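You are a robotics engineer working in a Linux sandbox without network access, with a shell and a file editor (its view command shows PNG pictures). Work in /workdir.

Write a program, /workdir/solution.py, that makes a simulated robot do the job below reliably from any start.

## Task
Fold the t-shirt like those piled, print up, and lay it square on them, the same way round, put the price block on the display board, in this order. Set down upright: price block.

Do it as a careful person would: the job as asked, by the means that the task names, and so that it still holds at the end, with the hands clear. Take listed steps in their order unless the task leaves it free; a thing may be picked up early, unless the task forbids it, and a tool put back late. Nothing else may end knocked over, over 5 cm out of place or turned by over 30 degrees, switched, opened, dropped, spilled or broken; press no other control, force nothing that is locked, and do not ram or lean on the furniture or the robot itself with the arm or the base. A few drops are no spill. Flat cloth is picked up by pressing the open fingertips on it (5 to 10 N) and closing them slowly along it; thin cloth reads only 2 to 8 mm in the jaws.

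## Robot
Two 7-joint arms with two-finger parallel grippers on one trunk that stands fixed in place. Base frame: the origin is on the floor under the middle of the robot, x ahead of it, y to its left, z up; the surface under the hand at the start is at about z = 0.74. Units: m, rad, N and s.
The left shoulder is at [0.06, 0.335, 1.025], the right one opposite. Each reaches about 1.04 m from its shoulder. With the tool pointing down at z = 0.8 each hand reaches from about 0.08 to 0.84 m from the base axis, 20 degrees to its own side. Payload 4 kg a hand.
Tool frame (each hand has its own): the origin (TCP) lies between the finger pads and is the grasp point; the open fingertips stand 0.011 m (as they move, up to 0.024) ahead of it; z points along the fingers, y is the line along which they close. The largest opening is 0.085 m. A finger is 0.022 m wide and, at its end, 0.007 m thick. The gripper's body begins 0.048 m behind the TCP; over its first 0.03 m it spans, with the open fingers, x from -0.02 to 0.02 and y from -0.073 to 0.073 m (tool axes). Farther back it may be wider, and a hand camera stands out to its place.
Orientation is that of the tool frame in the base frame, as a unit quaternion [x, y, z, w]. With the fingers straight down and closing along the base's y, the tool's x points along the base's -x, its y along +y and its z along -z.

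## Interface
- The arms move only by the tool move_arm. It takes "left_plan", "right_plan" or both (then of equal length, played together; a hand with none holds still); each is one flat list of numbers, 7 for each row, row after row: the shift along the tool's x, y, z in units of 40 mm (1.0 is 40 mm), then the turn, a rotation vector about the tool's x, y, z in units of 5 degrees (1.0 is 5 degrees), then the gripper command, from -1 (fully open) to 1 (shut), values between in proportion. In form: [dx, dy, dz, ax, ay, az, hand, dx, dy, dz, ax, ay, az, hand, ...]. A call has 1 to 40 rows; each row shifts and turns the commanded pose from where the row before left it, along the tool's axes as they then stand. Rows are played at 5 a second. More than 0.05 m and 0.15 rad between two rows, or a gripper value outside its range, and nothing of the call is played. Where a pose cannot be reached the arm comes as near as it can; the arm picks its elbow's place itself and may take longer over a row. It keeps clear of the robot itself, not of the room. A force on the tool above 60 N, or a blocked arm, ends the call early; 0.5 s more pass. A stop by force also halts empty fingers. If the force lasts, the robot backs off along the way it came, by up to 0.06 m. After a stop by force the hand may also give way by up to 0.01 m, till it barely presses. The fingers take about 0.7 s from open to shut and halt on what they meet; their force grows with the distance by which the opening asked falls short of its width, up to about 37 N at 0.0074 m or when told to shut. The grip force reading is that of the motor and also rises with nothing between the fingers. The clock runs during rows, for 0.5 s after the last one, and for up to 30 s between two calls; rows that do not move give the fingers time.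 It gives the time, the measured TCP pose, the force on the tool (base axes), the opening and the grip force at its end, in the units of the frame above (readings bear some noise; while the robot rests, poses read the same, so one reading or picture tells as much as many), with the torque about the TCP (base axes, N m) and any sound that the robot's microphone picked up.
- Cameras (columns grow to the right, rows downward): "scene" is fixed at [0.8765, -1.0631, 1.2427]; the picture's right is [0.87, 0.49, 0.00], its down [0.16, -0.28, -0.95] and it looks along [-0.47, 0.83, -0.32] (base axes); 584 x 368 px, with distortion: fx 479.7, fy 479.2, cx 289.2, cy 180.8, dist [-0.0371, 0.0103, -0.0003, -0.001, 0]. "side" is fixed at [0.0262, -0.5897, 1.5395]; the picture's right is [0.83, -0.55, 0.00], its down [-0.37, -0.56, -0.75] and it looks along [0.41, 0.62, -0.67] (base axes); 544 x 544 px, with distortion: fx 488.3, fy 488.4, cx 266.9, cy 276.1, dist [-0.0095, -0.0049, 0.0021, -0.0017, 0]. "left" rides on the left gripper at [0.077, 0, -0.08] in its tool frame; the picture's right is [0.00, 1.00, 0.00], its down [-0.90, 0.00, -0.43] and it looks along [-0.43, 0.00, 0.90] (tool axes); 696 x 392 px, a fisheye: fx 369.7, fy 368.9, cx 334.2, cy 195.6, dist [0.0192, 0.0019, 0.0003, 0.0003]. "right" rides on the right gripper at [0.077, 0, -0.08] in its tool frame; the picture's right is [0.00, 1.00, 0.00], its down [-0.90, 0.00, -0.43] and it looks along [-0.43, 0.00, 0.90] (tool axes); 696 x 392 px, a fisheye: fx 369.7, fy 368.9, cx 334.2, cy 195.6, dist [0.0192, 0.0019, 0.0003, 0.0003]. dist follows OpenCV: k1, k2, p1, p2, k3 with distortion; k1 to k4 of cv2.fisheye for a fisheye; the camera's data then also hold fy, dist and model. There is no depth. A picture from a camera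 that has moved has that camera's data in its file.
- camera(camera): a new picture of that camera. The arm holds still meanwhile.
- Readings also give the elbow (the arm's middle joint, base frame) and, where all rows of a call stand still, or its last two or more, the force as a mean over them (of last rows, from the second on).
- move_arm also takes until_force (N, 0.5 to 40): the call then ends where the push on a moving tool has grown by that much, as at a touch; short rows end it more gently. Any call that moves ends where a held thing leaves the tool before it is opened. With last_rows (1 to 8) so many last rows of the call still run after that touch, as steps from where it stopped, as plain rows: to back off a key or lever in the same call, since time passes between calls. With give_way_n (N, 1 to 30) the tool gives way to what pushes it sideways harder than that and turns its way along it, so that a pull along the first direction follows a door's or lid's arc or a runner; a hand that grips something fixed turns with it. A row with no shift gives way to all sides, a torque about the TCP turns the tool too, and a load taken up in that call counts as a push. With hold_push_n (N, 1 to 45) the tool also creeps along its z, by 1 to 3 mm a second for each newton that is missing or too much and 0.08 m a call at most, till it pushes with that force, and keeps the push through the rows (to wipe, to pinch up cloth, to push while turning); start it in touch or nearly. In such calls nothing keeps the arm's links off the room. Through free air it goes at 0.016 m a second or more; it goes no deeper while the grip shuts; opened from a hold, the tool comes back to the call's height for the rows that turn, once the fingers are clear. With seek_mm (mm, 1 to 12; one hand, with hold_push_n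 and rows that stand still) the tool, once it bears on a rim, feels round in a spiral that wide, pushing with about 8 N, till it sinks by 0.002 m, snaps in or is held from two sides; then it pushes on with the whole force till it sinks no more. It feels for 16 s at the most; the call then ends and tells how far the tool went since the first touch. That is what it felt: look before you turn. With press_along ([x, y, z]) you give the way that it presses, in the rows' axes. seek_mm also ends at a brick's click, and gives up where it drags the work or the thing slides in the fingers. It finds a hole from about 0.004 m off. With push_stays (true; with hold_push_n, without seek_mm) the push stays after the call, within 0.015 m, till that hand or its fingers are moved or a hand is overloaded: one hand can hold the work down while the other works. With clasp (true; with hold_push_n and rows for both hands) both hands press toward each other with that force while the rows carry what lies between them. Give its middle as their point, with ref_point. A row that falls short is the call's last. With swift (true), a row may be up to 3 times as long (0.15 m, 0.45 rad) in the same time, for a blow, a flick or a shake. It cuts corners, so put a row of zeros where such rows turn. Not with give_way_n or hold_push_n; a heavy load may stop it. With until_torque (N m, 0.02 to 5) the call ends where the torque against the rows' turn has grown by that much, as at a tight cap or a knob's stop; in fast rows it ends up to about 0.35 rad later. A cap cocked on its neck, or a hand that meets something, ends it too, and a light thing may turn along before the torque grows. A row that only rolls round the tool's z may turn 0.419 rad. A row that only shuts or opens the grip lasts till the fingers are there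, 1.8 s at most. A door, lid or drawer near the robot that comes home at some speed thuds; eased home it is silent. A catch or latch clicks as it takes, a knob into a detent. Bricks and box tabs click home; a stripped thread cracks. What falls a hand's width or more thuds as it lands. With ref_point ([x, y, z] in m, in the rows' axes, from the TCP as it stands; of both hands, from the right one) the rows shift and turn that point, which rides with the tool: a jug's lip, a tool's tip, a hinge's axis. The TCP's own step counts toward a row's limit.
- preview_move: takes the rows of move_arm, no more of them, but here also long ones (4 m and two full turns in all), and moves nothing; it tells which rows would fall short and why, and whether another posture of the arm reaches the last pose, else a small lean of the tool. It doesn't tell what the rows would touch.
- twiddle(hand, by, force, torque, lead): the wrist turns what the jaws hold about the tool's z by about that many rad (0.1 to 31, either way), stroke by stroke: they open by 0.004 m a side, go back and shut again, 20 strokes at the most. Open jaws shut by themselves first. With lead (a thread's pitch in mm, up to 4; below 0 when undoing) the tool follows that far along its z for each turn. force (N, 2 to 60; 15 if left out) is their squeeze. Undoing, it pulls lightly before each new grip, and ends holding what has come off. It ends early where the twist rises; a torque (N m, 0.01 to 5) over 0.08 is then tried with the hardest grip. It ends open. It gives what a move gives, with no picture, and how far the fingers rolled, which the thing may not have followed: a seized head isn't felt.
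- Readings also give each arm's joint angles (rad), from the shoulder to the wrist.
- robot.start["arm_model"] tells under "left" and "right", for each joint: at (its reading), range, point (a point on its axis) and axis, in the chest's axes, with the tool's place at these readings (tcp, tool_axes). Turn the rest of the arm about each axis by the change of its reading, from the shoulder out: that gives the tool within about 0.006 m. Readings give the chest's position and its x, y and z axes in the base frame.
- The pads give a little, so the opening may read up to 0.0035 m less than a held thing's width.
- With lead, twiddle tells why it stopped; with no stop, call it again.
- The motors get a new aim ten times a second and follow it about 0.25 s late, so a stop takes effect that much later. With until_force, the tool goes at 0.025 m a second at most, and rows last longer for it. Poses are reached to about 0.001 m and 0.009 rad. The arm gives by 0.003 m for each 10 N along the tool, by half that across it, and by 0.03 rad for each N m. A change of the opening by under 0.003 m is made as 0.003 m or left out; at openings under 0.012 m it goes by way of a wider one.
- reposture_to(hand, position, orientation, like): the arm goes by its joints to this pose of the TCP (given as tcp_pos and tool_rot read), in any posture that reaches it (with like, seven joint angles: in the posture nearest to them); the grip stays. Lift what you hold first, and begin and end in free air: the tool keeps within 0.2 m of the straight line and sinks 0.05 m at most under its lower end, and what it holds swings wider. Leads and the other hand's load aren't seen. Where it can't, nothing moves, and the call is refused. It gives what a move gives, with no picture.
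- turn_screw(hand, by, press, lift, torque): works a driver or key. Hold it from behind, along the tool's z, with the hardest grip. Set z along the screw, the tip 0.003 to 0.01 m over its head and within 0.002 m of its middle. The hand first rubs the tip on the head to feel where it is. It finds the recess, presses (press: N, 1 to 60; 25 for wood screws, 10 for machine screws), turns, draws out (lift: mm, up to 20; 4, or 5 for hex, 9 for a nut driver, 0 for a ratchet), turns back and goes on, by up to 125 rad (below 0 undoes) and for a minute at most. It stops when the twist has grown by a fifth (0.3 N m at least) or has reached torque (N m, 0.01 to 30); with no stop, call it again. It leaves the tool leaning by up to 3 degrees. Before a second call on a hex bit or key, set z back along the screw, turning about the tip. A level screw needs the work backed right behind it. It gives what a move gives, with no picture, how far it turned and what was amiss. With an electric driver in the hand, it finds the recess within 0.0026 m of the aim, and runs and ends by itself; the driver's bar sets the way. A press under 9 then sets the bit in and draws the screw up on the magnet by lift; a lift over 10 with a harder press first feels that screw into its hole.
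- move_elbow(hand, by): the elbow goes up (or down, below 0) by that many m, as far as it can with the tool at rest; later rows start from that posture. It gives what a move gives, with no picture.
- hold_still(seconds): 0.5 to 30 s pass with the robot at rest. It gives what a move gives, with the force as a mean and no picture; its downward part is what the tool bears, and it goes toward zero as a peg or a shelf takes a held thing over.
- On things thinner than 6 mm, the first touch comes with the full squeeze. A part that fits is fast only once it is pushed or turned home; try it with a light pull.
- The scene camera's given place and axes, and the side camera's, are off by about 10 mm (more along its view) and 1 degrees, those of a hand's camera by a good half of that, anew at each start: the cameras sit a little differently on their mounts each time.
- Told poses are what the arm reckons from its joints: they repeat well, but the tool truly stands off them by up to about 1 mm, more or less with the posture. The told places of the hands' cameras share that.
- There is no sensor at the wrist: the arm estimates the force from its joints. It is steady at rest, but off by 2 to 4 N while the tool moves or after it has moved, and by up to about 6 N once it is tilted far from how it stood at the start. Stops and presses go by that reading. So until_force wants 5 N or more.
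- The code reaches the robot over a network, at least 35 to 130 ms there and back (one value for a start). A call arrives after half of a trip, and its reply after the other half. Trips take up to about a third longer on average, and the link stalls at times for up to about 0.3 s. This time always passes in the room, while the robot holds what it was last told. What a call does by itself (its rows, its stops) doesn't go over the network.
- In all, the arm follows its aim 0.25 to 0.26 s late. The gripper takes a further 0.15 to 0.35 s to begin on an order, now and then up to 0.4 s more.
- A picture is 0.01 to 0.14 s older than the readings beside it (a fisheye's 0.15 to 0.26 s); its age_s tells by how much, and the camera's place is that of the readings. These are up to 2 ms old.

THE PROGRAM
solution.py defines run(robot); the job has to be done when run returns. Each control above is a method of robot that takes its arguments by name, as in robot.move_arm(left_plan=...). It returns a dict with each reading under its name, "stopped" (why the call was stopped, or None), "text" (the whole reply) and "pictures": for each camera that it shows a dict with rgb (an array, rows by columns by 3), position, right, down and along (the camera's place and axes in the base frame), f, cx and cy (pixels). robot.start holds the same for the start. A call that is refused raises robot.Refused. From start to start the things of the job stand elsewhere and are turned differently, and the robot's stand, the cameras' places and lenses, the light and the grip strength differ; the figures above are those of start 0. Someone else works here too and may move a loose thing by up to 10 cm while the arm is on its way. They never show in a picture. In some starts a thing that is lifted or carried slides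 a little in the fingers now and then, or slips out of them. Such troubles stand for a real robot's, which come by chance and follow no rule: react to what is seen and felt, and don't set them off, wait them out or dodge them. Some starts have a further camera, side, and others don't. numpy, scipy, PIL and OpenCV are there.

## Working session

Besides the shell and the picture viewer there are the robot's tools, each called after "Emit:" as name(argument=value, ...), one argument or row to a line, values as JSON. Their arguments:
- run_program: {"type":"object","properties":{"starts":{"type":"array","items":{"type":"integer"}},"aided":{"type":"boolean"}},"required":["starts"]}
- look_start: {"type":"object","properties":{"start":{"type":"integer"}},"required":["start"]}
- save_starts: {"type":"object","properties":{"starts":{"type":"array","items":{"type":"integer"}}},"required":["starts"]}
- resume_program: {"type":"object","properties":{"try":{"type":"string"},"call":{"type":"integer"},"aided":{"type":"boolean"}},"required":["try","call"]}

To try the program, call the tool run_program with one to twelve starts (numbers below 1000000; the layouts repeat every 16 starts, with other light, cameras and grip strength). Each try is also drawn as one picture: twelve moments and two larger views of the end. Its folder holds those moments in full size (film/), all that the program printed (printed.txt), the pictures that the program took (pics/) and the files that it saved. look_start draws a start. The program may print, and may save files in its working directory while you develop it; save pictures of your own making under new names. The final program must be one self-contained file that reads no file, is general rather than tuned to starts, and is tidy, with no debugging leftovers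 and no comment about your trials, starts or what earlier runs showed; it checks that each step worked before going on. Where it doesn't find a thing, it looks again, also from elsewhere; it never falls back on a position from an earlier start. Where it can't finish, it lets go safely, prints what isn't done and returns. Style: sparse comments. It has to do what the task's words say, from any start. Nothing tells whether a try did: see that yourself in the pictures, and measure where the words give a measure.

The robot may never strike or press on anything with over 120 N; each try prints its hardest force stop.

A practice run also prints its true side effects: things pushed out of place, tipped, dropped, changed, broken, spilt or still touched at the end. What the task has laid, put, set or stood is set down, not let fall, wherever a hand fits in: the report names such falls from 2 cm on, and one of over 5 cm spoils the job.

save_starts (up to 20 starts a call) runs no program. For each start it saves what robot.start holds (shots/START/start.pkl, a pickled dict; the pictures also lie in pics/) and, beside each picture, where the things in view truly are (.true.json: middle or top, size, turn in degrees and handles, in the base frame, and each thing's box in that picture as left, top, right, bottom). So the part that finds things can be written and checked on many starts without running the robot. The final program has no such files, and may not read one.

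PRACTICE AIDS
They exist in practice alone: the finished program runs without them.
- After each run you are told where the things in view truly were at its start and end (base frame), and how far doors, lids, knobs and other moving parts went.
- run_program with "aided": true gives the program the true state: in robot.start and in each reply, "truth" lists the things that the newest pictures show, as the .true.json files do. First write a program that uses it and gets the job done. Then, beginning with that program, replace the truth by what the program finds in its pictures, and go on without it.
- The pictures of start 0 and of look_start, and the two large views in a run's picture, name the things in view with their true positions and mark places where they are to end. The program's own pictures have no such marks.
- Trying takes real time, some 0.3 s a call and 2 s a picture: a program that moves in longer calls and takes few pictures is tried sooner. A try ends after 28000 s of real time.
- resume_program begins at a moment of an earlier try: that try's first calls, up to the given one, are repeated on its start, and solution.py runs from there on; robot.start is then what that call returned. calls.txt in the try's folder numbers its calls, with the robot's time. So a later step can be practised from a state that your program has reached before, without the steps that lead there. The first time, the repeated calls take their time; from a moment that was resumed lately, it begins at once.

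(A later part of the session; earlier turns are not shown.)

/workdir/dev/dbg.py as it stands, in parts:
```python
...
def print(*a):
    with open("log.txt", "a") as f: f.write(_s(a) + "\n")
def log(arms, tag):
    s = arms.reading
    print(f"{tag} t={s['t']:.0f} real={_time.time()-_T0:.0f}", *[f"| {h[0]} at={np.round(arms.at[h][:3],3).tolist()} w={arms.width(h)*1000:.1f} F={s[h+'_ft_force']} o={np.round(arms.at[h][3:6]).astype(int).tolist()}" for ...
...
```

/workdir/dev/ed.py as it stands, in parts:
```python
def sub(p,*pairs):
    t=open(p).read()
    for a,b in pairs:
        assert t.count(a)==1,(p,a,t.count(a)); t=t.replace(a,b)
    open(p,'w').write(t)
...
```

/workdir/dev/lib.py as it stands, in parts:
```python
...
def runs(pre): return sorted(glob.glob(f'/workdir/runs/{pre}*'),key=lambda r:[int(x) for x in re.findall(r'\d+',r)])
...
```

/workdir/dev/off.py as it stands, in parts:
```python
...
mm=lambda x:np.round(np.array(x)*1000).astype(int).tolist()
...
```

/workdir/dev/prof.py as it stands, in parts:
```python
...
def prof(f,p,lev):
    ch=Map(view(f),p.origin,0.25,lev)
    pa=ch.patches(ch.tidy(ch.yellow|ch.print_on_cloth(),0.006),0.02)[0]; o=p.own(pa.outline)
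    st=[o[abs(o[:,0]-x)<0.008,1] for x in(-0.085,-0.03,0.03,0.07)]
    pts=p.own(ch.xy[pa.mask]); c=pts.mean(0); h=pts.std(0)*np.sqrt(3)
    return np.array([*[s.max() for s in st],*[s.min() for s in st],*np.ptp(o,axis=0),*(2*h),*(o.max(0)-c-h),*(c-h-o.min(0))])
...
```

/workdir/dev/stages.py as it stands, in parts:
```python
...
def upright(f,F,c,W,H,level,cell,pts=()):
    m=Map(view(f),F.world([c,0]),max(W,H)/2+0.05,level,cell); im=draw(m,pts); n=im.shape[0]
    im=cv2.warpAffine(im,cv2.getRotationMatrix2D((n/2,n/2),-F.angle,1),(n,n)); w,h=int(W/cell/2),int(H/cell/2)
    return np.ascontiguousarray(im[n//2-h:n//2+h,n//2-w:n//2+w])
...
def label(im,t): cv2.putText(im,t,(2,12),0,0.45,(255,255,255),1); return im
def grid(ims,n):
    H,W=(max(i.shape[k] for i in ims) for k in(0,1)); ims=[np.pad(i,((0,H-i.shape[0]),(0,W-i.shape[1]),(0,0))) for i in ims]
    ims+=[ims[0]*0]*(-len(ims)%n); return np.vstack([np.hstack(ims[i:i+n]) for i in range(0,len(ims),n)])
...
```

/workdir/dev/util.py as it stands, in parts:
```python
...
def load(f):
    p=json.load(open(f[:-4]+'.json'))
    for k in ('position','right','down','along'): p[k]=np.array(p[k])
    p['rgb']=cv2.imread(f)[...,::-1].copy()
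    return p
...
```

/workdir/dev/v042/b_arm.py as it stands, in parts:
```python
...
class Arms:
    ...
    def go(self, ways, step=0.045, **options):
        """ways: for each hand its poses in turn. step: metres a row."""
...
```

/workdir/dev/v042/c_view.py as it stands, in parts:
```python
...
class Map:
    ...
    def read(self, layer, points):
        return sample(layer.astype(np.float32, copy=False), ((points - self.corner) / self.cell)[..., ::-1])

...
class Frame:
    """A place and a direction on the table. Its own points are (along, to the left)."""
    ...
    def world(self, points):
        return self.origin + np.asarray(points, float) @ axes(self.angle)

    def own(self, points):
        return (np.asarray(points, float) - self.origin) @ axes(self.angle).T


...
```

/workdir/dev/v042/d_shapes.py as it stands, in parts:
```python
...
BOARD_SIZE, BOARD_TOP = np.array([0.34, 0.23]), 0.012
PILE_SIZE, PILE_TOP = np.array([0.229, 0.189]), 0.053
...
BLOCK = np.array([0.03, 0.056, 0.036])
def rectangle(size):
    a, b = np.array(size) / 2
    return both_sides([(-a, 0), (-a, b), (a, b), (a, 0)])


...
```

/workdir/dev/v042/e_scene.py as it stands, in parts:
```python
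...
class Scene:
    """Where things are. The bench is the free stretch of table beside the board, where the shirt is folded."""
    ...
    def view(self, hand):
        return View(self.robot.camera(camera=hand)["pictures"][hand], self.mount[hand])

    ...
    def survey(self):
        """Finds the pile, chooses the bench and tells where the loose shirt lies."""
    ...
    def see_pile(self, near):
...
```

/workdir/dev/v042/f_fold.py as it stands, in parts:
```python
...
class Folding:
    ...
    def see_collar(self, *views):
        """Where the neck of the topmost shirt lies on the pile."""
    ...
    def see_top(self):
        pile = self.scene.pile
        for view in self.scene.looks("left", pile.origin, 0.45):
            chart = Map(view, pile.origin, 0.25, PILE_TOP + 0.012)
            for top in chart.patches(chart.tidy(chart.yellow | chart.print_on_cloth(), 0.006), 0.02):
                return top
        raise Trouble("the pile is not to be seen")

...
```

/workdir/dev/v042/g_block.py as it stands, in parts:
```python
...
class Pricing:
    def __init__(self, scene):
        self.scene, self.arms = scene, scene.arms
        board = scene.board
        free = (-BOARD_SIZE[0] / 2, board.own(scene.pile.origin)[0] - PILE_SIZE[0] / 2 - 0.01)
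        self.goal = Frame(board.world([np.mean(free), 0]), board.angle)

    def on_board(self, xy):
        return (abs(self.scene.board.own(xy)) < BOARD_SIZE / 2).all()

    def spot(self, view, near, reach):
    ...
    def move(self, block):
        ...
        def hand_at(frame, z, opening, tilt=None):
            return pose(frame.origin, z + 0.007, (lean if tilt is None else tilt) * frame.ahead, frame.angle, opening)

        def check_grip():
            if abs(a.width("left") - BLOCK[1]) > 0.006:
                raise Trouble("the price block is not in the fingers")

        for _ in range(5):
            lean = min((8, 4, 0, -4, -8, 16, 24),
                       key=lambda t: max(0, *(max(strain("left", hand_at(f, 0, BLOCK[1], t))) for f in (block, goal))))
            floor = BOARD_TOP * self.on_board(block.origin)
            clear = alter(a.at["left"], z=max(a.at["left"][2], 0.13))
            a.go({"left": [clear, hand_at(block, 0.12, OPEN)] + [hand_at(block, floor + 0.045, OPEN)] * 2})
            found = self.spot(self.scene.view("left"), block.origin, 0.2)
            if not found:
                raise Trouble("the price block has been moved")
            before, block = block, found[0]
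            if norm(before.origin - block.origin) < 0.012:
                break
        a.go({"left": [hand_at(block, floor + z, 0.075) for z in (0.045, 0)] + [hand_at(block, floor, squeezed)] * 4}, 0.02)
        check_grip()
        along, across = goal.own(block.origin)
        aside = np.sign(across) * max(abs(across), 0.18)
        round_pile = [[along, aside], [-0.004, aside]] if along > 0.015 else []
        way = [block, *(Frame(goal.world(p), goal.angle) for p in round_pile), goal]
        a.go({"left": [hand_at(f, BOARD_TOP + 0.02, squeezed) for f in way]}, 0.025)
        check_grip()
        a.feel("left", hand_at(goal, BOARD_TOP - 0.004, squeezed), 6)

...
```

Emit:
run_program(
  starts=[160,161,162,163,164,165,166,167,168,169,170,171],
)

```text
start 160: the program ran to its end; ended at 234 s after 94 calls; force stops 0; side effects: none; picture: runs/042_start160/film.png
truly, at the start (base frame, m): yellow t-shirt middle [0.53, -0.367, 0.772], its own corners (two of the hem, then the upper outer ends) [[0.456, -0.396, 0.741], [0.522, -0.366, 0.741], [0.608, -0.446, 0.741], [0.454, -0.311, 0.741]], the middle of its top edge [0.617, -0.363, 0.745], 20% lying open; price block middle [0.404, 0.467, 0.758], turned -84.0 degrees; display board top [0.376, 0.209, 0.752], turned -74.0 degrees; folded yellow t-shirt middle [0.534, 0.252, 0.783], turned -73.0 degrees; folded yellow t-shirt middle [0.536, 0.256, 0.762], turned -74.0 degrees; display board middle [0.501, 0.245, 0.746], turned -74.0 degrees
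truly, at the end (base frame, m): yellow t-shirt middle [0.522, 0.239, 0.807], its own corners (two of the hem, then the upper outer ends) [[0.616, 0.296, 0.803], [0.627, 0.241, 0.799], [0.544, 0.277, 0.817], [0.571, 0.2, 0.805]], the middle of its top edge [0.624, 0.282, 0.803], 26% lying open; price block middle [0.372, 0.205, 0.77], turned -74.0 degrees; display board top [0.376, 0.209, 0.752], turned -74.0 degrees; folded yellow t-shirt middle [0.533, 0.253, 0.783], turned -73.0 degrees; display board middle [0.501, 0.245, 0.746], turned -74.0 degrees; folded yellow t-shirt middle [0.536, 0.256, 0.762], turned -74.0 degrees

start 161: the program ran to its end; ended at 198 s after 80 calls; force stops 0; side effects: none; picture: runs/042_start161/film.png
truly, at the start (base frame, m): yellow t-shirt middle [0.639, -0.446, 0.772], its own corners (two of the hem, then the upper outer ends) [[0.561, -0.434, 0.741], [0.633, -0.441, 0.741], [0.666, -0.553, 0.741], [0.602, -0.359, 0.741]], the middle of its top edge [0.716, -0.487, 0.745], 21% lying open; price block middle [0.585, 0.312, 0.758], turned -87.0 degrees; display board top [0.515, 0.114, 0.752], turned -88.0 degrees; folded yellow t-shirt middle [0.679, 0.118, 0.783], turned -87.0 degrees; display board middle [0.645, 0.119, 0.746], turned -88.0 degrees; folded yellow t-shirt middle [0.681, 0.121, 0.762], turned -89.0 degrees
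truly, at the end (base frame, m): yellow t-shirt middle [0.675, 0.118, 0.809], its own corners (two of the hem, then the upper outer ends) [[0.753, 0.172, 0.808], [0.754, 0.088, 0.796], [0.718, 0.157, 0.808], [0.733, 0.081, 0.812]], the middle of its top edge [0.791, 0.12, 0.795], 27% lying open; price block middle [0.512, 0.115, 0.77], turned -88.0 degrees; display board top [0.515, 0.114, 0.752], turned -88.0 degrees; folded yellow t-shirt middle [0.678, 0.118, 0.783], turned -87.0 degrees; display board middle [0.645, 0.119, 0.746], turned -88.0 degrees; folded yellow t-shirt middle [0.681, 0.121, 0.762], turned -89.0 degrees

start 162: the program ran to its end; ended at 257 s after 116 calls; force stops 0; side effects: tee board was pushed out of place; picture: runs/042_start162/film.png
truly, at the start (base frame, m): yellow t-shirt middle [0.652, -0.438, 0.772], its own corners (two of the hem, then the upper outer ends) [[0.573, -0.447, 0.741], [0.645, -0.435, 0.741], [0.707, -0.534, 0.741], [0.592, -0.365, 0.741]], the middle of its top edge [0.737, -0.456, 0.745], 21% lying open; price block middle [0.511, 0.403, 0.758], turned -84.0 degrees; display board top [0.46, 0.152, 0.752], turned -87.0 degrees; folded yellow t-shirt middle [0.624, 0.158, 0.783], turned -86.0 degrees; display board middle [0.59, 0.158, 0.746], turned -87.0 degrees; folded yellow t-shirt middle [0.626, 0.161, 0.762], turned -88.0 degrees
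truly, at the end (base frame, m): yellow t-shirt middle [0.65, 0.071, 0.808], its own corners (two of the hem, then the upper outer ends) [[0.722, 0.133, 0.8], [0.742, 0.087, 0.805], [0.666, 0.115, 0.815], [0.705, 0.051, 0.813]], the middle of its top edge [0.759, 0.115, 0.795], 26% lying open; price block middle [0.458, 0.153, 0.758], turned -88.0 degrees; display board top [0.508, 0.007, 0.752], turned -65.0 degrees; folded yellow t-shirt middle [0.657, 0.074, 0.783], turned -65.0 degrees; folded yellow t-shirt middle [0.658, 0.078, 0.762], turned -66.0 degrees; display board middle [0.626, 0.062, 0.746], turned -65.0 degrees
Not done: put the price block on the display board (the price block would not stay in the fingers).

start 163: the program ran to its end; ended at 215 s after 87 calls; force stops 0; side effects: none; picture: runs/042_start163/film.png
truly, at the start (base frame, m): yellow t-shirt middle [0.681, -0.469, 0.772], its own corners (two of the hem, then the upper outer ends) [[0.604, -0.449, 0.741], [0.676, -0.463, 0.741], [0.697, -0.578, 0.741], [0.652, -0.379, 0.741]], the middle of its top edge [0.754, -0.516, 0.745], 21% lying open; price block middle [0.519, 0.378, 0.758], turned -63.0 degrees; display board top [0.461, 0.207, 0.752], turned -97.0 degrees; folded yellow t-shirt middle [0.623, 0.185, 0.783], turned -96.0 degrees; display board middle [0.59, 0.191, 0.746], turned -97.0 degrees; folded yellow t-shirt middle [0.626, 0.188, 0.762], turned -98.0 degrees
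truly, at the end (base frame, m): yellow t-shirt middle [0.607, 0.185, 0.809], its own corners (two of the hem, then the upper outer ends) [[0.707, 0.258, 0.795], [0.687, 0.146, 0.801], [0.641, 0.209, 0.817], [0.645, 0.15, 0.815]], the middle of its top edge [0.728, 0.17, 0.795], 28% lying open; price block middle [0.46, 0.206, 0.77], turned -97.0 degrees; display board top [0.461, 0.207, 0.752], turned -97.0 degrees; folded yellow t-shirt middle [0.622, 0.185, 0.783], turned -96.0 degrees; display board middle [0.59, 0.191, 0.746], turned -97.0 degrees; folded yellow t-shirt middle [0.626, 0.188, 0.762], turned -98.0 degrees

start 164: the program ran to its end; ended at 224 s after 87 calls; force stops 0; side effects: none; picture: runs/042_start164/film.png
truly, at the start (base frame, m): yellow t-shirt middle [0.443, -0.579, 0.772], its own corners (two of the hem, then the upper outer ends) [[0.364, -0.569, 0.741], [0.437, -0.575, 0.741], [0.473, -0.685, 0.741], [0.403, -0.494, 0.741]], the middle of its top edge [0.521, -0.618, 0.745], 21% lying open; price block middle [0.411, 0.31, 0.758], turned -92.0 degrees; display board top [0.377, 0.084, 0.752], turned -88.0 degrees; folded yellow t-shirt middle [0.54, 0.087, 0.783], turned -88.0 degrees; display board middle [0.507, 0.088, 0.746], turned -88.0 degrees; folded yellow t-shirt middle [0.543, 0.09, 0.762], turned -89.0 degrees
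truly, at the end (base frame, m): yellow t-shirt middle [0.531, 0.087, 0.806], its own corners (two of the hem, then the upper outer ends) [[0.627, 0.137, 0.796], [0.622, 0.032, 0.8], [0.578, 0.107, 0.804], [0.571, 0.038, 0.803]], the middle of its top edge [0.651, 0.084, 0.795], 28% lying open; price block middle [0.375, 0.084, 0.77], turned -88.0 degrees; display board top [0.377, 0.084, 0.752], turned -88.0 degrees; folded yellow t-shirt middle [0.54, 0.087, 0.783], turned -88.0 degrees; display board middle [0.507, 0.088, 0.746], turned -88.0 degrees; folded yellow t-shirt middle [0.543, 0.09, 0.762], turned -89.0 degrees

start 165: the program ran to its end; ended at 206 s after 87 calls; force stops 0; side effects: none; picture: runs/042_start165/film.png
truly, at the start (base frame, m): yellow t-shirt middle [0.505, -0.269, 0.772], its own corners (two of the hem, then the upper outer ends) [[0.426, -0.275, 0.741], [0.498, -0.265, 0.741], [0.557, -0.366, 0.741], [0.447, -0.193, 0.741]], the middle of its top edge [0.589, -0.289, 0.745], 21% lying open; price block middle [0.473, 0.503, 0.758], turned -101.0 degrees; display board top [0.426, 0.291, 0.752], turned -88.0 degrees; folded yellow t-shirt middle [0.589, 0.295, 0.783], turned -87.0 degrees; display board middle [0.556, 0.296, 0.746], turned -88.0 degrees; folded yellow t-shirt middle [0.592, 0.298, 0.762], turned -88.0 degrees
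truly, at the end (base frame, m): yellow t-shirt middle [0.581, 0.294, 0.807], its own corners (two of the hem, then the upper outer ends) [[0.661, 0.349, 0.797], [0.652, 0.242, 0.803], [0.625, 0.327, 0.81], [0.649, 0.265, 0.803]], the middle of its top edge [0.71, 0.296, 0.792], 30% lying open; price block middle [0.424, 0.291, 0.77], turned -87.0 degrees; display board top [0.426, 0.291, 0.752], turned -88.0 degrees; folded yellow t-shirt middle [0.589, 0.294, 0.783], turned -87.0 degrees; display board middle [0.556, 0.296, 0.746], turned -88.0 degrees; folded yellow t-shirt middle [0.592, 0.298, 0.762], turned -88.0 degrees

start 166: the program ran to its end; ended at 227 s after 91 calls; force stops 0; side effects: none; picture: runs/042_start166/film.png
truly, at the start (base frame, m): yellow t-shirt middle [0.707, -0.388, 0.772], its own corners (two of the hem, then the upper outer ends) [[0.63, -0.367, 0.741], [0.702, -0.382, 0.741], [0.723, -0.497, 0.741], [0.679, -0.297, 0.741]], the middle of its top edge [0.779, -0.436, 0.745], 20% lying open; price block middle [0.599, 0.504, 0.758], turned -114.0 degrees; display board top [0.569, 0.258, 0.752], turned -95.0 degrees; folded yellow t-shirt middle [0.732, 0.241, 0.783], turned -95.0 degrees; display board middle [0.699, 0.246, 0.746], turned -95.0 degrees; folded yellow t-shirt middle [0.735, 0.244, 0.762], turned -96.0 degrees
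truly, at the end (base frame, m): yellow t-shirt middle [0.73, 0.244, 0.807], its own corners (two of the hem, then the upper outer ends) [[0.831, 0.301, 0.799], [0.82, 0.19, 0.801], [0.764, 0.283, 0.813], [0.78, 0.193, 0.815]], the middle of its top edge [0.843, 0.225, 0.795], 28% lying open; price block middle [0.569, 0.256, 0.77], turned -95.0 degrees; display board top [0.569, 0.258, 0.752], turned -95.0 degrees; folded yellow t-shirt middle [0.731, 0.238, 0.783], turned -95.0 degrees; display board middle [0.699, 0.246, 0.746], turned -95.0 degrees; folded yellow t-shirt middle [0.735, 0.243, 0.762], turned -96.0 degrees

start 167: the program ran to its end; ended at 229 s after 92 calls; force stops 0; side effects: none; picture: runs/042_start167/film.png
truly, at the start (base frame, m): yellow t-shirt middle [0.389, -0.446, 0.772], its own corners (two of the hem, then the upper outer ends) [[0.313, -0.467, 0.741], [0.382, -0.444, 0.741], [0.458, -0.532, 0.741], [0.32, -0.382, 0.741]], the middle of its top edge [0.476, -0.451, 0.745], 21% lying open; price block middle [0.358, 0.454, 0.758], turned -83.0 degrees; display board top [0.311, 0.197, 0.752], turned -93.0 degrees; folded yellow t-shirt middle [0.474, 0.187, 0.783], turned -92.0 degrees; folded yellow t-shirt middle [0.477, 0.19, 0.762], turned -94.0 degrees; display board middle [0.441, 0.191, 0.746], turned -93.0 degrees
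truly, at the end (base frame, m): yellow t-shirt middle [0.463, 0.188, 0.807], its own corners (two of the hem, then the upper outer ends) [[0.558, 0.231, 0.797], [0.549, 0.151, 0.802], [0.492, 0.195, 0.813], [0.517, 0.145, 0.805]], the middle of its top edge [0.585, 0.18, 0.795], 27% lying open; price block middle [0.308, 0.197, 0.77], turned -93.0 degrees; display board top [0.311, 0.197, 0.752], turned -93.0 degrees; folded yellow t-shirt middle [0.474, 0.187, 0.783], turned -92.0 degrees; display board middle [0.441, 0.191, 0.746], turned -93.0 degrees; folded yellow t-shirt middle [0.477, 0.19, 0.762], turned -94.0 degrees

start 168: the program ran to its end; ended at 209 s after 82 calls; force stops 0; side effects: none; picture: runs/042_start168/film.png
truly, at the start (base frame, m): yellow t-shirt middle [0.563, -0.428, 0.772], its own corners (two of the hem, then the upper outer ends) [[0.484, -0.43, 0.741], [0.557, -0.425, 0.741], [0.609, -0.529, 0.741], [0.511, -0.35, 0.741]], the middle of its top edge [0.647, -0.454, 0.745], 20% lying open; price block middle [0.456, 0.411, 0.758], turned -96.0 degrees; display board top [0.423, 0.177, 0.752], turned -83.0 degrees; folded yellow t-shirt middle [0.585, 0.196, 0.783], turned -82.0 degrees; folded yellow t-shirt middle [0.587, 0.2, 0.762], turned -83.0 degrees; display board middle [0.552, 0.194, 0.746], turned -83.0 degrees
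truly, at the end (base frame, m): yellow t-shirt middle [0.581, 0.194, 0.806], its own corners (two of the hem, then the upper outer ends) [[0.652, 0.261, 0.795], [0.656, 0.166, 0.8], [0.634, 0.234, 0.81], [0.636, 0.148, 0.805]], the middle of its top edge [0.706, 0.212, 0.785], 29% lying open; price block middle [0.424, 0.18, 0.77], turned -83.0 degrees; display board top [0.423, 0.177, 0.752], turned -83.0 degrees; folded yellow t-shirt middle [0.585, 0.196, 0.783], turned -82.0 degrees; display board middle [0.552, 0.194, 0.746], turned -83.0 degrees; folded yellow t-shirt middle [0.587, 0.2, 0.762], turned -83.0 degrees

start 169: the program ran to its end; ended at 222 s after 91 calls; force stops 0; side effects: none; picture: runs/042_start169/film.png
truly, at the start (base frame, m): yellow t-shirt middle [0.601, -0.461, 0.772], its own corners (two of the hem, then the upper outer ends) [[0.522, -0.471, 0.741], [0.594, -0.458, 0.741], [0.656, -0.556, 0.741], [0.541, -0.388, 0.741]], the middle of its top edge [0.686, -0.479, 0.745], 20% lying open; price block middle [0.585, 0.46, 0.758], turned -72.0 degrees; display board top [0.532, 0.229, 0.752], turned -103.0 degrees; folded yellow t-shirt middle [0.691, 0.191, 0.783], turned -102.0 degrees; display board middle [0.659, 0.2, 0.746], turned -103.0 degrees; folded yellow t-shirt middle [0.694, 0.193, 0.762], turned -103.0 degrees
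truly, at the end (base frame, m): yellow t-shirt middle [0.678, 0.195, 0.809], its own corners (two of the hem, then the upper outer ends) [[0.762, 0.247, 0.798], [0.735, 0.095, 0.799], [0.717, 0.208, 0.811], [0.73, 0.141, 0.799]], the middle of its top edge [0.8, 0.164, 0.795], 31% lying open; price block middle [0.531, 0.229, 0.77], turned -103.0 degrees; display board top [0.532, 0.229, 0.752], turned -103.0 degrees; folded yellow t-shirt middle [0.688, 0.195, 0.783], turned -100.0 degrees; display board middle [0.659, 0.2, 0.746], turned -103.0 degrees; folded yellow t-shirt middle [0.694, 0.197, 0.762], turned -102.0 degrees

start 170: the program ran to its end; ended at 220 s after 86 calls; force stops 0; side effects: none; picture: runs/042_start170/film.png
truly, at the start (base frame, m): yellow t-shirt middle [0.622, -0.397, 0.772], its own corners (two of the hem, then the upper outer ends) [[0.547, -0.37, 0.741], [0.617, -0.391, 0.741], [0.63, -0.507, 0.741], [0.601, -0.304, 0.741]], the middle of its top edge [0.691, -0.45, 0.745], 20% lying open; price block middle [0.481, 0.453, 0.758], turned -114.0 degrees; display board top [0.411, 0.251, 0.752], turned -99.0 degrees; folded yellow t-shirt middle [0.572, 0.224, 0.783], turned -98.0 degrees; folded yellow t-shirt middle [0.575, 0.226, 0.762], turned -100.0 degrees; display board middle [0.539, 0.231, 0.746], turned -99.0 degrees
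truly, at the end (base frame, m): yellow t-shirt middle [0.557, 0.223, 0.807], its own corners (two of the hem, then the upper outer ends) [[0.678, 0.259, 0.802], [0.648, 0.175, 0.803], [0.583, 0.257, 0.806], [0.573, 0.168, 0.815]], the middle of its top edge [0.666, 0.209, 0.803], 25% lying open; price block middle [0.41, 0.251, 0.77], turned -99.0 degrees; display board top [0.411, 0.251, 0.752], turned -99.0 degrees; folded yellow t-shirt middle [0.572, 0.224, 0.783], turned -98.0 degrees; display board middle [0.539, 0.231, 0.746], turned -99.0 degrees; folded yellow t-shirt middle [0.575, 0.226, 0.762], turned -100.0 degrees

start 171: the program ran to its end; ended at 197 s after 83 calls; force stops 0; side effects: none; picture: runs/042_start171/film.png
truly, at the start (base frame, m): yellow t-shirt middle [0.592, -0.377, 0.772], its own corners (two of the hem, then the upper outer ends) [[0.514, -0.393, 0.741], [0.584, -0.375, 0.741], [0.655, -0.467, 0.741], [0.526, -0.309, 0.741]], the middle of its top edge [0.678, -0.387, 0.745], 21% lying open; price block middle [0.478, 0.461, 0.758], turned -99.0 degrees; display board top [0.424, 0.271, 0.752], turned -99.0 degrees; folded yellow t-shirt middle [0.585, 0.242, 0.783], turned -99.0 degrees; folded yellow t-shirt middle [0.588, 0.245, 0.762], turned -100.0 degrees; display board middle [0.553, 0.25, 0.746], turned -99.0 degrees
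truly, at the end (base frame, m): yellow t-shirt middle [0.577, 0.251, 0.807], its own corners (two of the hem, then the upper outer ends) [[0.665, 0.28, 0.809], [0.651, 0.186, 0.801], [0.618, 0.284, 0.82], [0.617, 0.21, 0.804]], the middle of its top edge [0.702, 0.245, 0.794], 29% lying open; price block middle [0.424, 0.276, 0.77], turned -99.0 degrees; display board top [0.424, 0.271, 0.752], turned -99.0 degrees; folded yellow t-shirt middle [0.585, 0.242, 0.783], turned -99.0 degrees; display board middle [0.553, 0.25, 0.746], turned -99.0 degrees; folded yellow t-shirt middle [0.588, 0.245, 0.762], turned -100.0 degrees
```

View /workdir/runs/042_start162/film.png

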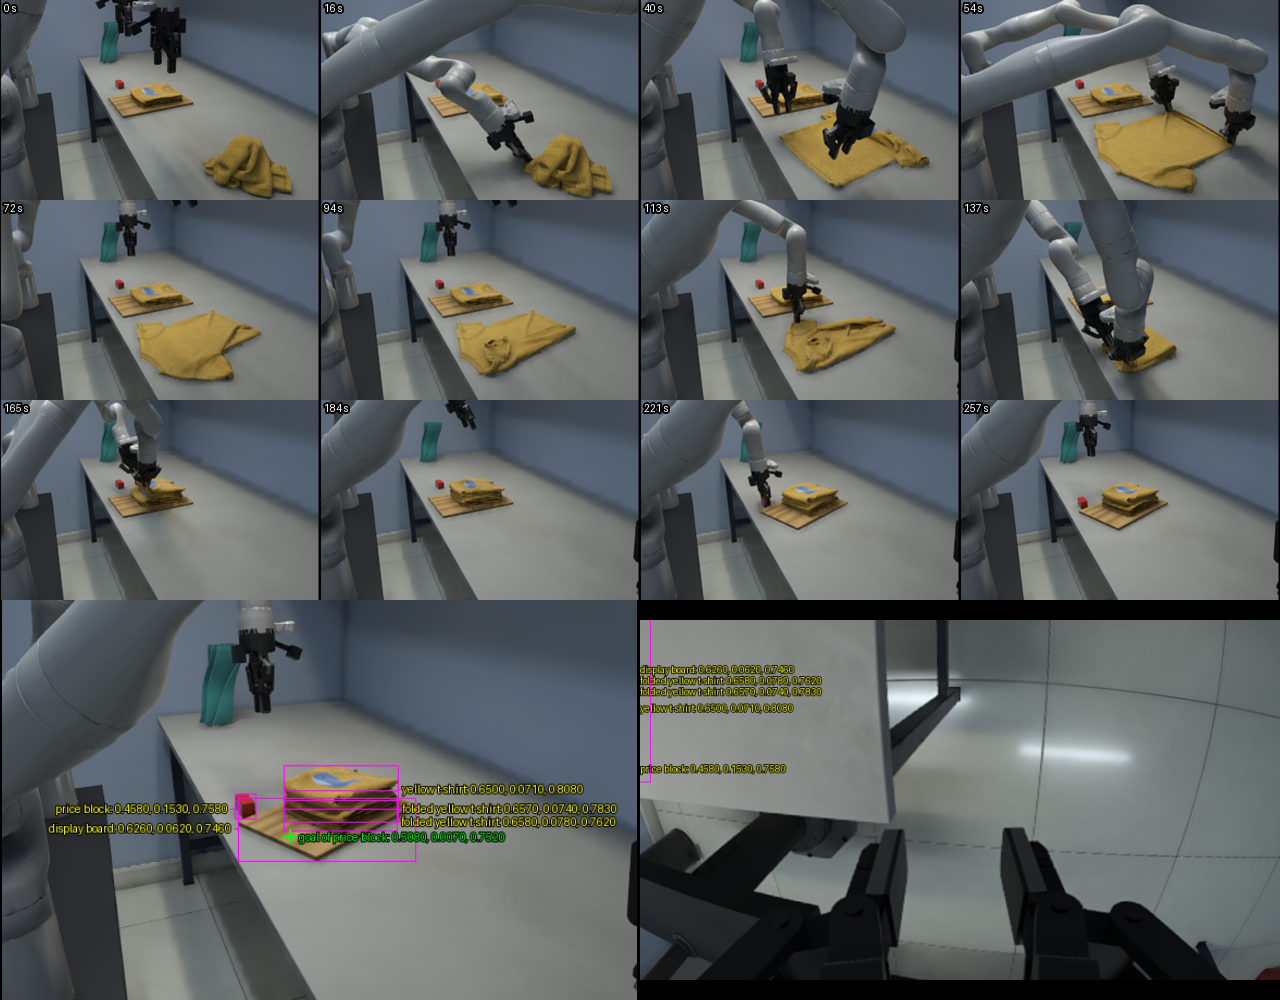

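```bash
cd /workdir && tail -48 runs/042_start162/calls.txt | paste - - - -; ls runs/042_start162/pics | grep png | tail -60 | tr '\n' ' '; cat dev/off.py dev/prof.py
```

```text
69 178.3 s move_arm	70 184.2 s reposture_to	71 184.3 s camera	72 186.5 s move_arm
73 186.6 s camera	74 189.5 s move_arm	75 189.6 s camera	76 191.9 s move_arm
77 195.7 s move_arm	78 196.9 s move_arm	79 199.5 s move_arm	80 200.7 s move_arm
81 200.8 s camera	82 202.3 s move_arm	83 202.4 s camera	84 205.5 s move_arm
85 205.6 s camera	86 207.9 s move_arm	87 209.1 s move_arm	88 211.6 s move_arm
89 214.7 s move_arm	90 216.0 s move_arm	91 216.1 s camera	92 218.5 s move_arm
93 218.7 s camera	94 221.0 s move_arm	95 222.2 s move_arm	96 224.8 s move_arm
97 227.2 s move_arm	98 228.5 s move_arm	99 228.6 s camera	100 231.8 s move_arm
101 231.9 s camera	102 234.2 s move_arm	103 235.4 s move_arm	104 237.9 s move_arm
105 240.4 s move_arm	106 241.7 s move_arm	107 241.8 s camera	108 244.3 s move_arm
109 244.5 s camera	110 246.7 s move_arm	111 248.0 s move_arm	112 249.6 s move_arm
113 252.0 s move_arm	114 253.7 s move_arm	115 253.8 s camera	116 256.5 s move_arm
000_left.png 000_right.png 000_scene.png 000_side.png 002_left.png 005_right.png 012_right.png 020_right.png 031_right.png 041_right.png 049_right.png 057_right.png 065_right.png 075_left.png 078_right.png 087_left.png 088_right.png 096_left.png 098_left.png 100_left.png 107_left.png 109_left.png 111_left.png 118_left.png 120_left.png 127_left.png 129_left.png 136_left.png 138_left.png 145_left.png exec(open('/workdir/dev/stages.py').read().split('if __name__')[0])
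for f in ('e_scene','f_fold','g_block'): exec(open(f'/workdir/src/{f}.py').read())
mm=lambda x:np.round(np.array(x)*1000).astype(int).tolist()
def scene_of(R):
    sc=Scene.__new__(Scene); sc.bench=frame(R,'bench'); sc.board=frame(R,'board'); sc.pile=frame(R,'pile'); sc.arms=None; return sc
def see(sc,f,lev=0.005):
    v=view(f); sc.looks=lambda *a:[v]; return sc.see_shirt(v.target(),0,lev)
def truth_of(f):
    R=os.path.dirname(os.path.dirname(f)); l=[l for l in open(R+'/log.txt') if l.startswith('   pic')][shots(R).index(f)]
    m=re.search(r'(\[\[.*\]\]) (\[.*\]) (\S+) (\S+)',l)
    return (np.array(eval(m.group(1))+[eval(m.group(2))]),float(m.group(4))) if m else None
exec(open('/workdir/dev/off.py').read())
from multiprocessing import Pool
def prof(f,p,lev):
    ch=Map(view(f),p.origin,0.25,lev)
    pa=ch.patches(ch.tidy(ch.yellow|ch.print_on_cloth(),0.006),0.02)[0]; o=p.own(pa.outline)
    st=[o[abs(o[:,0]-x)<0.008,1] for x in(-0.085,-0.03,0.03,0.07)]
    pts=p.own(ch.xy[pa.mask]); c=pts.mean(0); h=pts.std(0)*np.sqrt(3)
    return np.array([*[s.max() for s in st],*[s.min() for s in st],*np.ptp(o,axis=0),*(2*h),*(o.max(0)-c-h),*(c-h-o.min(0))])
def one(R):
  try:
    E=events(R); p=frame(R,'pile'); f0=[e for e in E if e[0]=='board'][0][1]['left']
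    return R.split('start')[1],prof(f0,p,PILE_TOP-0.008),prof(final_pic(R),p,PILE_TOP+0.012)
  except Exception as x: return None
r=[x for x in Pool(3).map(one,sum((runs(a) for a in sys.argv[1:]),[])) if x]
def sh(v): v=mm(v); return f"L{v[:4]} R{v[4:8]} box{v[8:10]} mom{v[10:12]} out far,left{v[12:14]} near,right{v[14:]}"
for k,a,b in r: print(k,sh(b))
print('pile',sh(np.mean([x[1] for x in r],0))); print('mine',sh(np.mean([x[2] for x in r],0))); print('sd',sh(np.std([x[2] for x in r],0)))
```

```bash
cd /workdir && python3 - <<'E'
import cv2,glob,numpy as np,json
ims=[]
for n in (96,98,100,107,109,111,118,120,145):
    f=f'runs/042_start162/pics/{n:03d}_left.png'
    im=cv2.imread(f); j=json.load(open(f[:-4]+'.json')); print(n,j.get('position'))
    cv2.putText(im,str(n),(10,30),0,1,(0,0,255),2); ims.append(cv2.resize(im,None,fx=.8,fy=.8))
cv2.imwrite('/tmp/tb.jpg',np.vstack([np.hstack(ims[i:i+3]) for i in (0,3,6)]))
E
ls runs/042_start162 runs/042_start162/film; cat runs/042_start162/printed.txt
```

```text
96 [0.6277, 0.1582, 1.1939]
98 [0.5105, 0.2147, 1.1235]
100 [0.5765, 0.407, 0.8926]
107 [0.5112, 0.2138, 1.124]
109 [0.5809, 0.2133, 1.2631]
111 [0.5267, 0.1592, 0.8929]
118 [0.529, 0.0884, 1.1233]
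120 [0.5398, 0.1609, 0.8928]
145 [0.5328, 0.0831, 1.1227]
runs/042_start162:
calls.txt
film
film.png
pics
printed.txt
solution.py

runs/042_start162/film:
00_0s.png
01_16s.png
02_40s.png
03_54s.png
04_72s.png
05_94s.png
06_113s.png
07_137s.png
08_165s.png
09_184s.png
10_221s.png
11_257s.png
Not done: put the price block on the display board (the price block would not stay in the fingers).
```

View /tmp/tb.jpg

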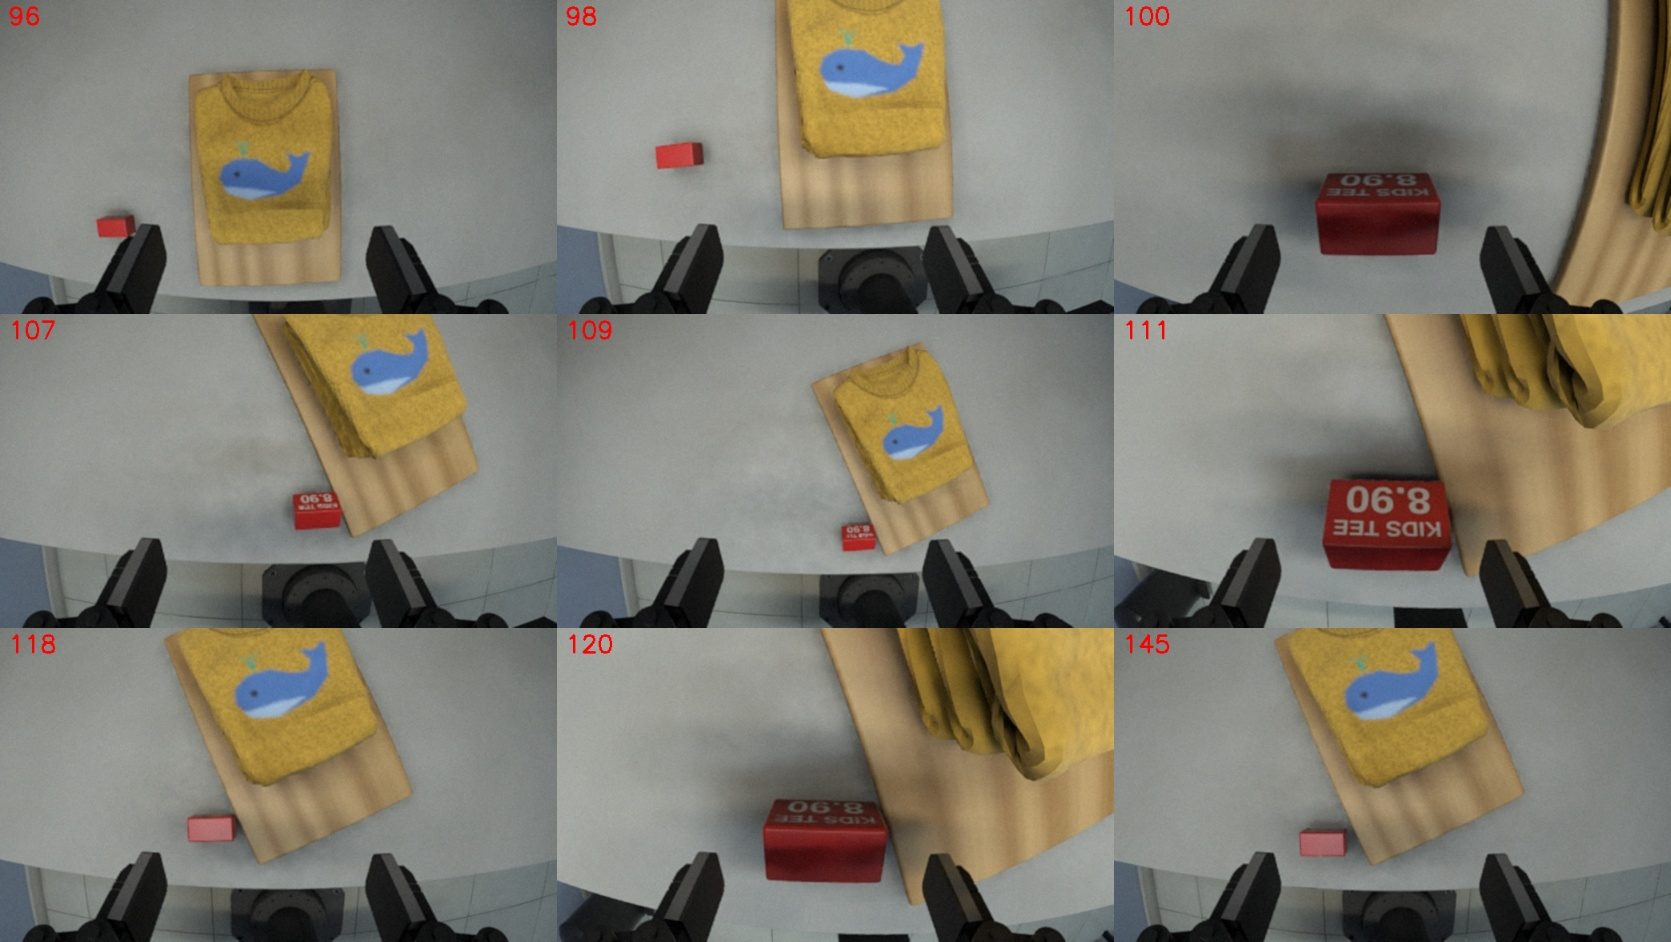

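```bash
cd /workdir && sed -n 1,60p dev/stages.py
```

```text
exec(open('/workdir/dev/lib.py').read())
def upright(f,F,c,W,H,level,cell,pts=()):
    m=Map(view(f),F.world([c,0]),max(W,H)/2+0.05,level,cell); im=draw(m,pts); n=im.shape[0]
    im=cv2.warpAffine(im,cv2.getRotationMatrix2D((n/2,n/2),-F.angle,1),(n,n)); w,h=int(W/cell/2),int(H/cell/2)
    return np.ascontiguousarray(im[n//2-h:n//2+h,n//2-w:n//2+w])
def events(R):
    """(step name, the newest picture of each camera before it)"""
    files=shots(R); k=0; last={}; out=[]
    for l in open(R+'/log.txt'):
        if l.startswith('   pic'):
            if k<len(files): last=dict(last,**{l.split()[2]:files[k],'any':files[k]})
            k+=1
        else: out.append((l.split()[0] if l.split() else '',last,l))
    return out
def frames(l): return [Frame(eval(m[0]),float(m[1])) for m in re.findall(r'(\[[^\[\]]*\]) (-?[\d.]+)',l)]
def label(im,t): cv2.putText(im,t,(2,12),0,0.45,(255,255,255),1); return im
def grid(ims,n):
    H,W=(max(i.shape[k] for i in ims) for k in(0,1)); ims=[np.pad(i,((0,H-i.shape[0]),(0,W-i.shape[1]),(0,0))) for i in ims]
    ims+=[ims[0]*0]*(-len(ims)%n); return np.vstack([np.hstack(ims[i:i+n]) for i in range(0,len(ims),n)])
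def final_pic(R):
    E=events(R); c=[e[1]['left'] for e in E if e[0] in('see_collar','inspect') and json.load(open(e[1]['left'][:-4]+'.json'))['position'][2]>1.12]
    return c[-1] if c else None
if __name__=='__main__':
  cell=float(sys.argv[2]) if len(sys.argv)>2 else 0.0022
  ims=[]
  for R in runs(sys.argv[1]):
    E=events(R); row=[]
    for name,key,W in(('>fold_side','right',0.54),('>fold_side','left',0.4),('>fold_in_half','',0.27),('>lay_on_pile >lay_as_loop','',0.27)):
        e=[e for e in E if e[0] in name.split() and key in e[2]]
        if not e: break
        b=frames(e[-1][2])[0]
        row.append(upright(e[-1][1]['any'],b,0.2,W,0.48,0.008,cell,[b.world(both_sides([(0,0),(0,0.095),(0.42,0.095),(0.42,0)],spacing=0.035))]))
    if not row: continue
    if final_pic(R):
        p=frame(R,'pile'); row.append(cv2.resize(upright(final_pic(R),p,0,0.28,0.32,0.066,cell*0.667,[p.world(rectangle(PILE_SIZE))[::3]]),(int(0.28/cell/0.667),row[0].shape[0])))
    tag=' '.join(str(v) for v in eval(open(R+'/log.txt').readline()).values()) if open(R+'/log.txt').read(1)=='{' else ''
    ims.append(label(np.hstack(row),R.split('start')[1]+': '+tag+' hems %d'%sum(e[0]=='>lay_by_hem' for e in E)+' turns %d'%sum(e[0]=='>turn_in' for e in E)))
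  cv2.imwrite('/tmp/m1.jpg',grid(ims,2))
```

```bash
cd /workdir && cat > dev/fin2.py <<'E'
exec(open('/workdir/dev/prof.py').read().split('def one')[0])
def sh(v): v=mm(v); return f"L{v[:4]} R{v[4:8]} box{v[8:10]} out far,left{v[12:14]} near,right{v[14:]}"
def one(R):
    L=[f for f in sorted(glob.glob(R+'/pics/*_left.png')) if not f.endswith('000_left.png')]
    z=lambda f:json.load(open(f[:-4]+'.json'))['position'][2]
    fin=[f for f in L if abs(z(f)-1.193)<0.012]
    if not fin: return R,None,''
    f=fin[-1]; f0=[g for g in L if g<fin[0] and abs(z(g)-1.163)<0.012][-1]
    sc=Scene.__new__(Scene); v=view(f0); sc.looks=lambda *a:[v]; sc.see_pile(v.origin[:2]+[0.05,0]); p=sc.pile
    sc.arms=None; F=Folding(sc); sc.looks=lambda *a:[view(f)]; top=F.see_top(); o=p.own(top.outline)
    beyond=np.array([-o.min(0),o.max(0)])-PILE_SIZE/2
    im=upright(f,p,0,0.28,0.3,0.07,0.0008,[p.world(rectangle(PILE_SIZE))[::3]])
    k=R.split('start')[1]
    return k,label(im,k),f"{sh(prof(f,p,PILE_TOP+0.012))} edges{mm(beyond.ravel())} collar{mm(F.see_collar(view(f)))} tops {len(fin)} blocklooks {sum(g>f for g in L)}"
r=Pool(3).map(one,sum((runs(a) for a in sys.argv[1:]),[]))
for k,im,t in r: print(k,t)
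cv2.imwrite('/tmp/m3.jpg',grid([x[1] for x in r if x[1] is not None],4))
E
python3 dev/fin2.py 042
```

```text
160 L[81, 83, 90, 90] R[-91, -95, -98, -100] box[224, 190] out far,left[8, 8] near,right[8, 5] edges[5, 5, -10, -4] collar[94, 6] tops 2 blocklooks 3
161 L[81, 91, 96, 98] R[-82, -85, -89, -86] box[231, 188] out far,left[8, 8] near,right[6, 5] edges[-2, -5, 5, 4] collar[134, 14] tops 1 blocklooks 3
162 L[84, 88, 93, 94] R[-78, -81, -89, -90] box[231, 184] out far,left[8, 5] near,right[6, 6] edges[0, -5, 2, -1] collar[110, -3] tops 1 blocklooks 12
163 L[80, 95, 98, 94] R[-82, -84, -89, -87] box[237, 188] out far,left[9, 10] near,right[9, 4] edges[9, -5, 0, 4] collar[107, 4] tops 1 blocklooks 3
164 L[84, 86, 98, 98] R[-79, -85, -92, -95] box[234, 193] out far,left[8, 10] near,right[8, 8] edges[1, 0, 4, 4] collar[113, -5] tops 1 blocklooks 3
165 L[87, 94, 98, 99] R[-91, -93, -98, -99] box[240, 199] out far,left[5, 6] near,right[5, 6] edges[6, 5, 5, 4] collar[115, 2] tops 2 blocklooks 3
166 L[87, 89, 95, 96] R[-82, -86, -90, -95] box[230, 191] out far,left[7, 5] near,right[5, 7] edges[-3, 0, 4, 1] collar[116, -3] tops 2 blocklooks 3
167 L[81, 88, 96, 98] R[-87, -84, -93, -91] box[235, 191] out far,left[13, 9] near,right[5, 5] edges[0, -1, 6, 4] collar[108, 3] tops 1 blocklooks 3
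168 L[84, 89, 100, 96] R[-83, -87, -96, -97] box[241, 197] out far,left[6, 10] near,right[8, 7] edges[4, 3, 9, 5] collar[123, 5] tops 1 blocklooks 3
169 L[86, 99, 99, 98] R[-94, -96, -99, -90] box[244, 199] out far,left[11, 6] near,right[9, 6] edges[11, 5, 4, 5] collar[109, 3] tops 3 blocklooks 3
170 L[81, 87, 90, 94] R[-83, -86, -95, -95] box[221, 191] out far,left[6, 8] near,right[5, 8] edges[3, 1, -10, 1] collar[93, 6] tops 1 blocklooks 3
171 L[95, 96, 98, 98] R[-84, -88, -91, -88] box[240, 190] out far,left[12, 3] near,right[4, 6] edges[3, -3, 8, 4] collar[116, 24] tops 1 blocklooks 3
```

View /tmp/m3.jpg

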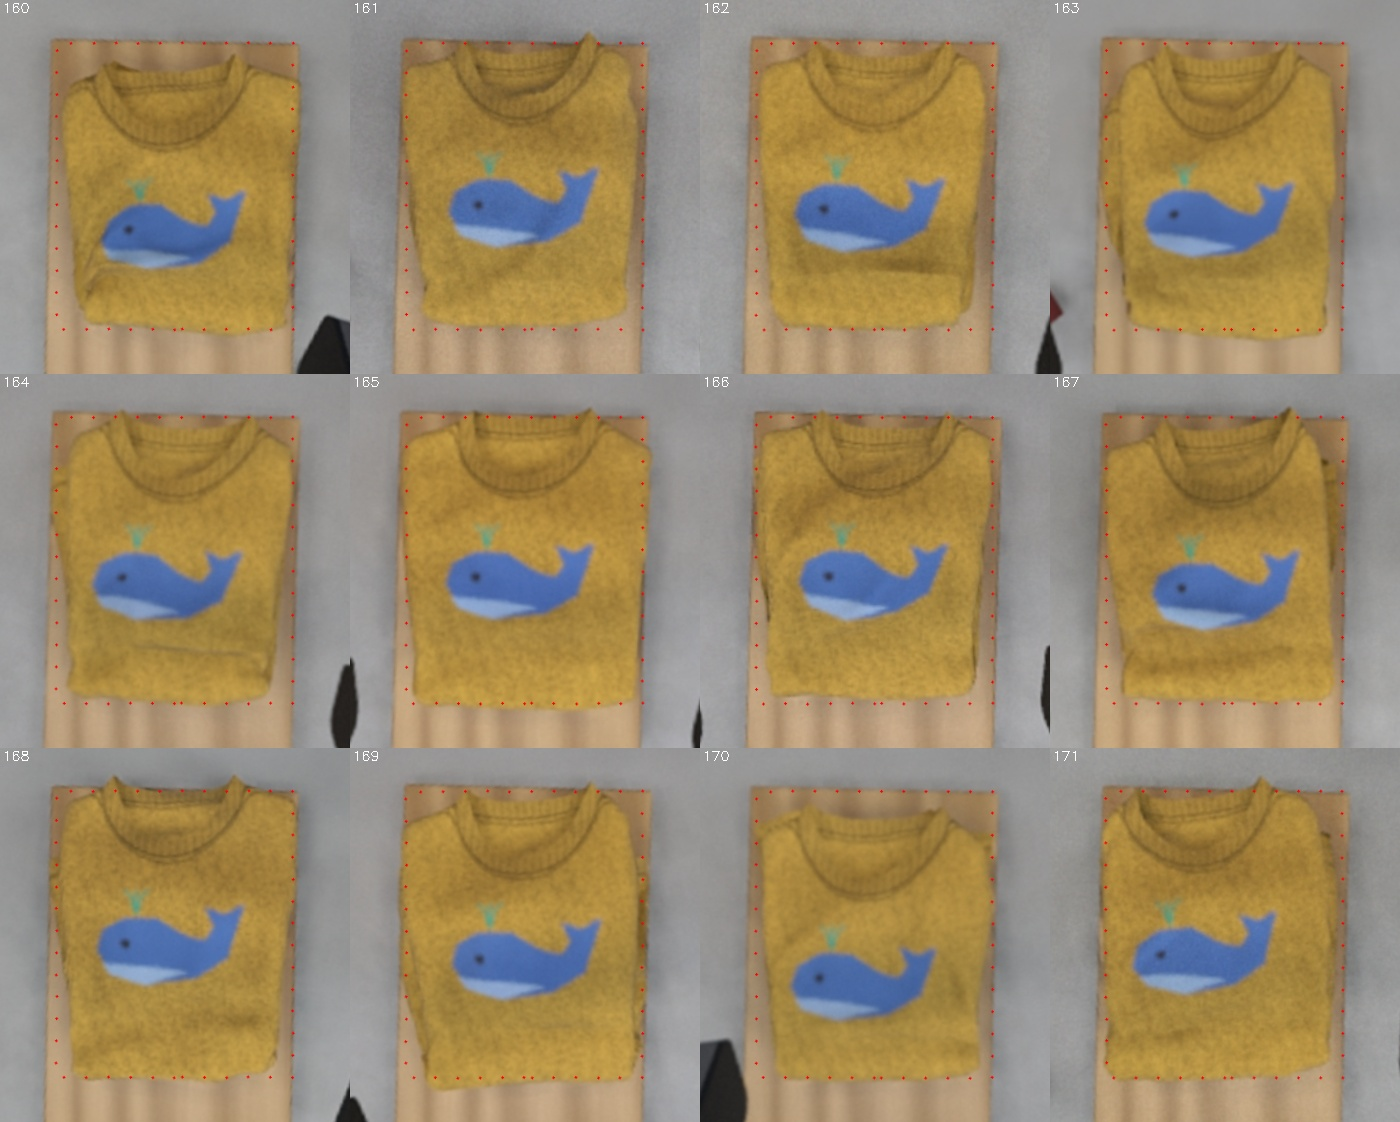

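```bash
cd /workdir && python3 - <<'E'
import sys; sys.path.insert(0,'dev')
from ed import sub
sub('src/g_block.py',
('''        board = scene.board
        free = (-BOARD_SIZE[0] / 2, board.own(scene.pile.origin)[0] - PILE_SIZE[0] / 2 - 0.01)
        self.goal = Frame(board.world([np.mean(free), 0]), board.angle)

    def on_board(self, xy):
        return (abs(self.scene.board.own(xy)) < BOARD_SIZE / 2).all()
''','''        self.free = (-BOARD_SIZE[0] / 2, scene.board.own(scene.pile.origin)[0] - PILE_SIZE[0] / 2 - 0.01)

    @property
    def goal(self):
        """The middle of the board's free strip in front of the pile."""
        board = self.scene.board
        return Frame(board.world([np.mean(self.free), 0]), board.angle)

    def on_board(self, xy, margin=0):
        return (abs(self.scene.board.own(xy)) < BOARD_SIZE / 2 + margin).all()
'''),
("floor = BOARD_TOP * self.on_board(block.origin)","floor = BOARD_TOP * self.on_board(block.origin, 0.047)"),
('''        a.go({"left": [hand_at(f, BOARD_TOP + 0.02, squeezed) for f in way]}, 0.025)
''','''        # High enough for the block to clear the board's edge even when it has slid down to the fingertips.
        a.go({"left": [hand_at(f, BOARD_TOP + BLOCK[2] - 0.005, squeezed) for f in way]}, 0.025)
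'''))
E
cat > dev/var_block.py <<'E'

def _only(self):
    self.scene.survey()
Folding.run = _only
_go = Arms.go
def _g(self, ways, *a, **k):
    _go(self, ways, *a, **k)
    if abs(self.at["left"][6] - 0.044) < 0.001: log(self, "block")
Arms.go = _g
E
cp dev/var_block.py dev/var.py; dev/build.sh
```

```text
(no output)
```

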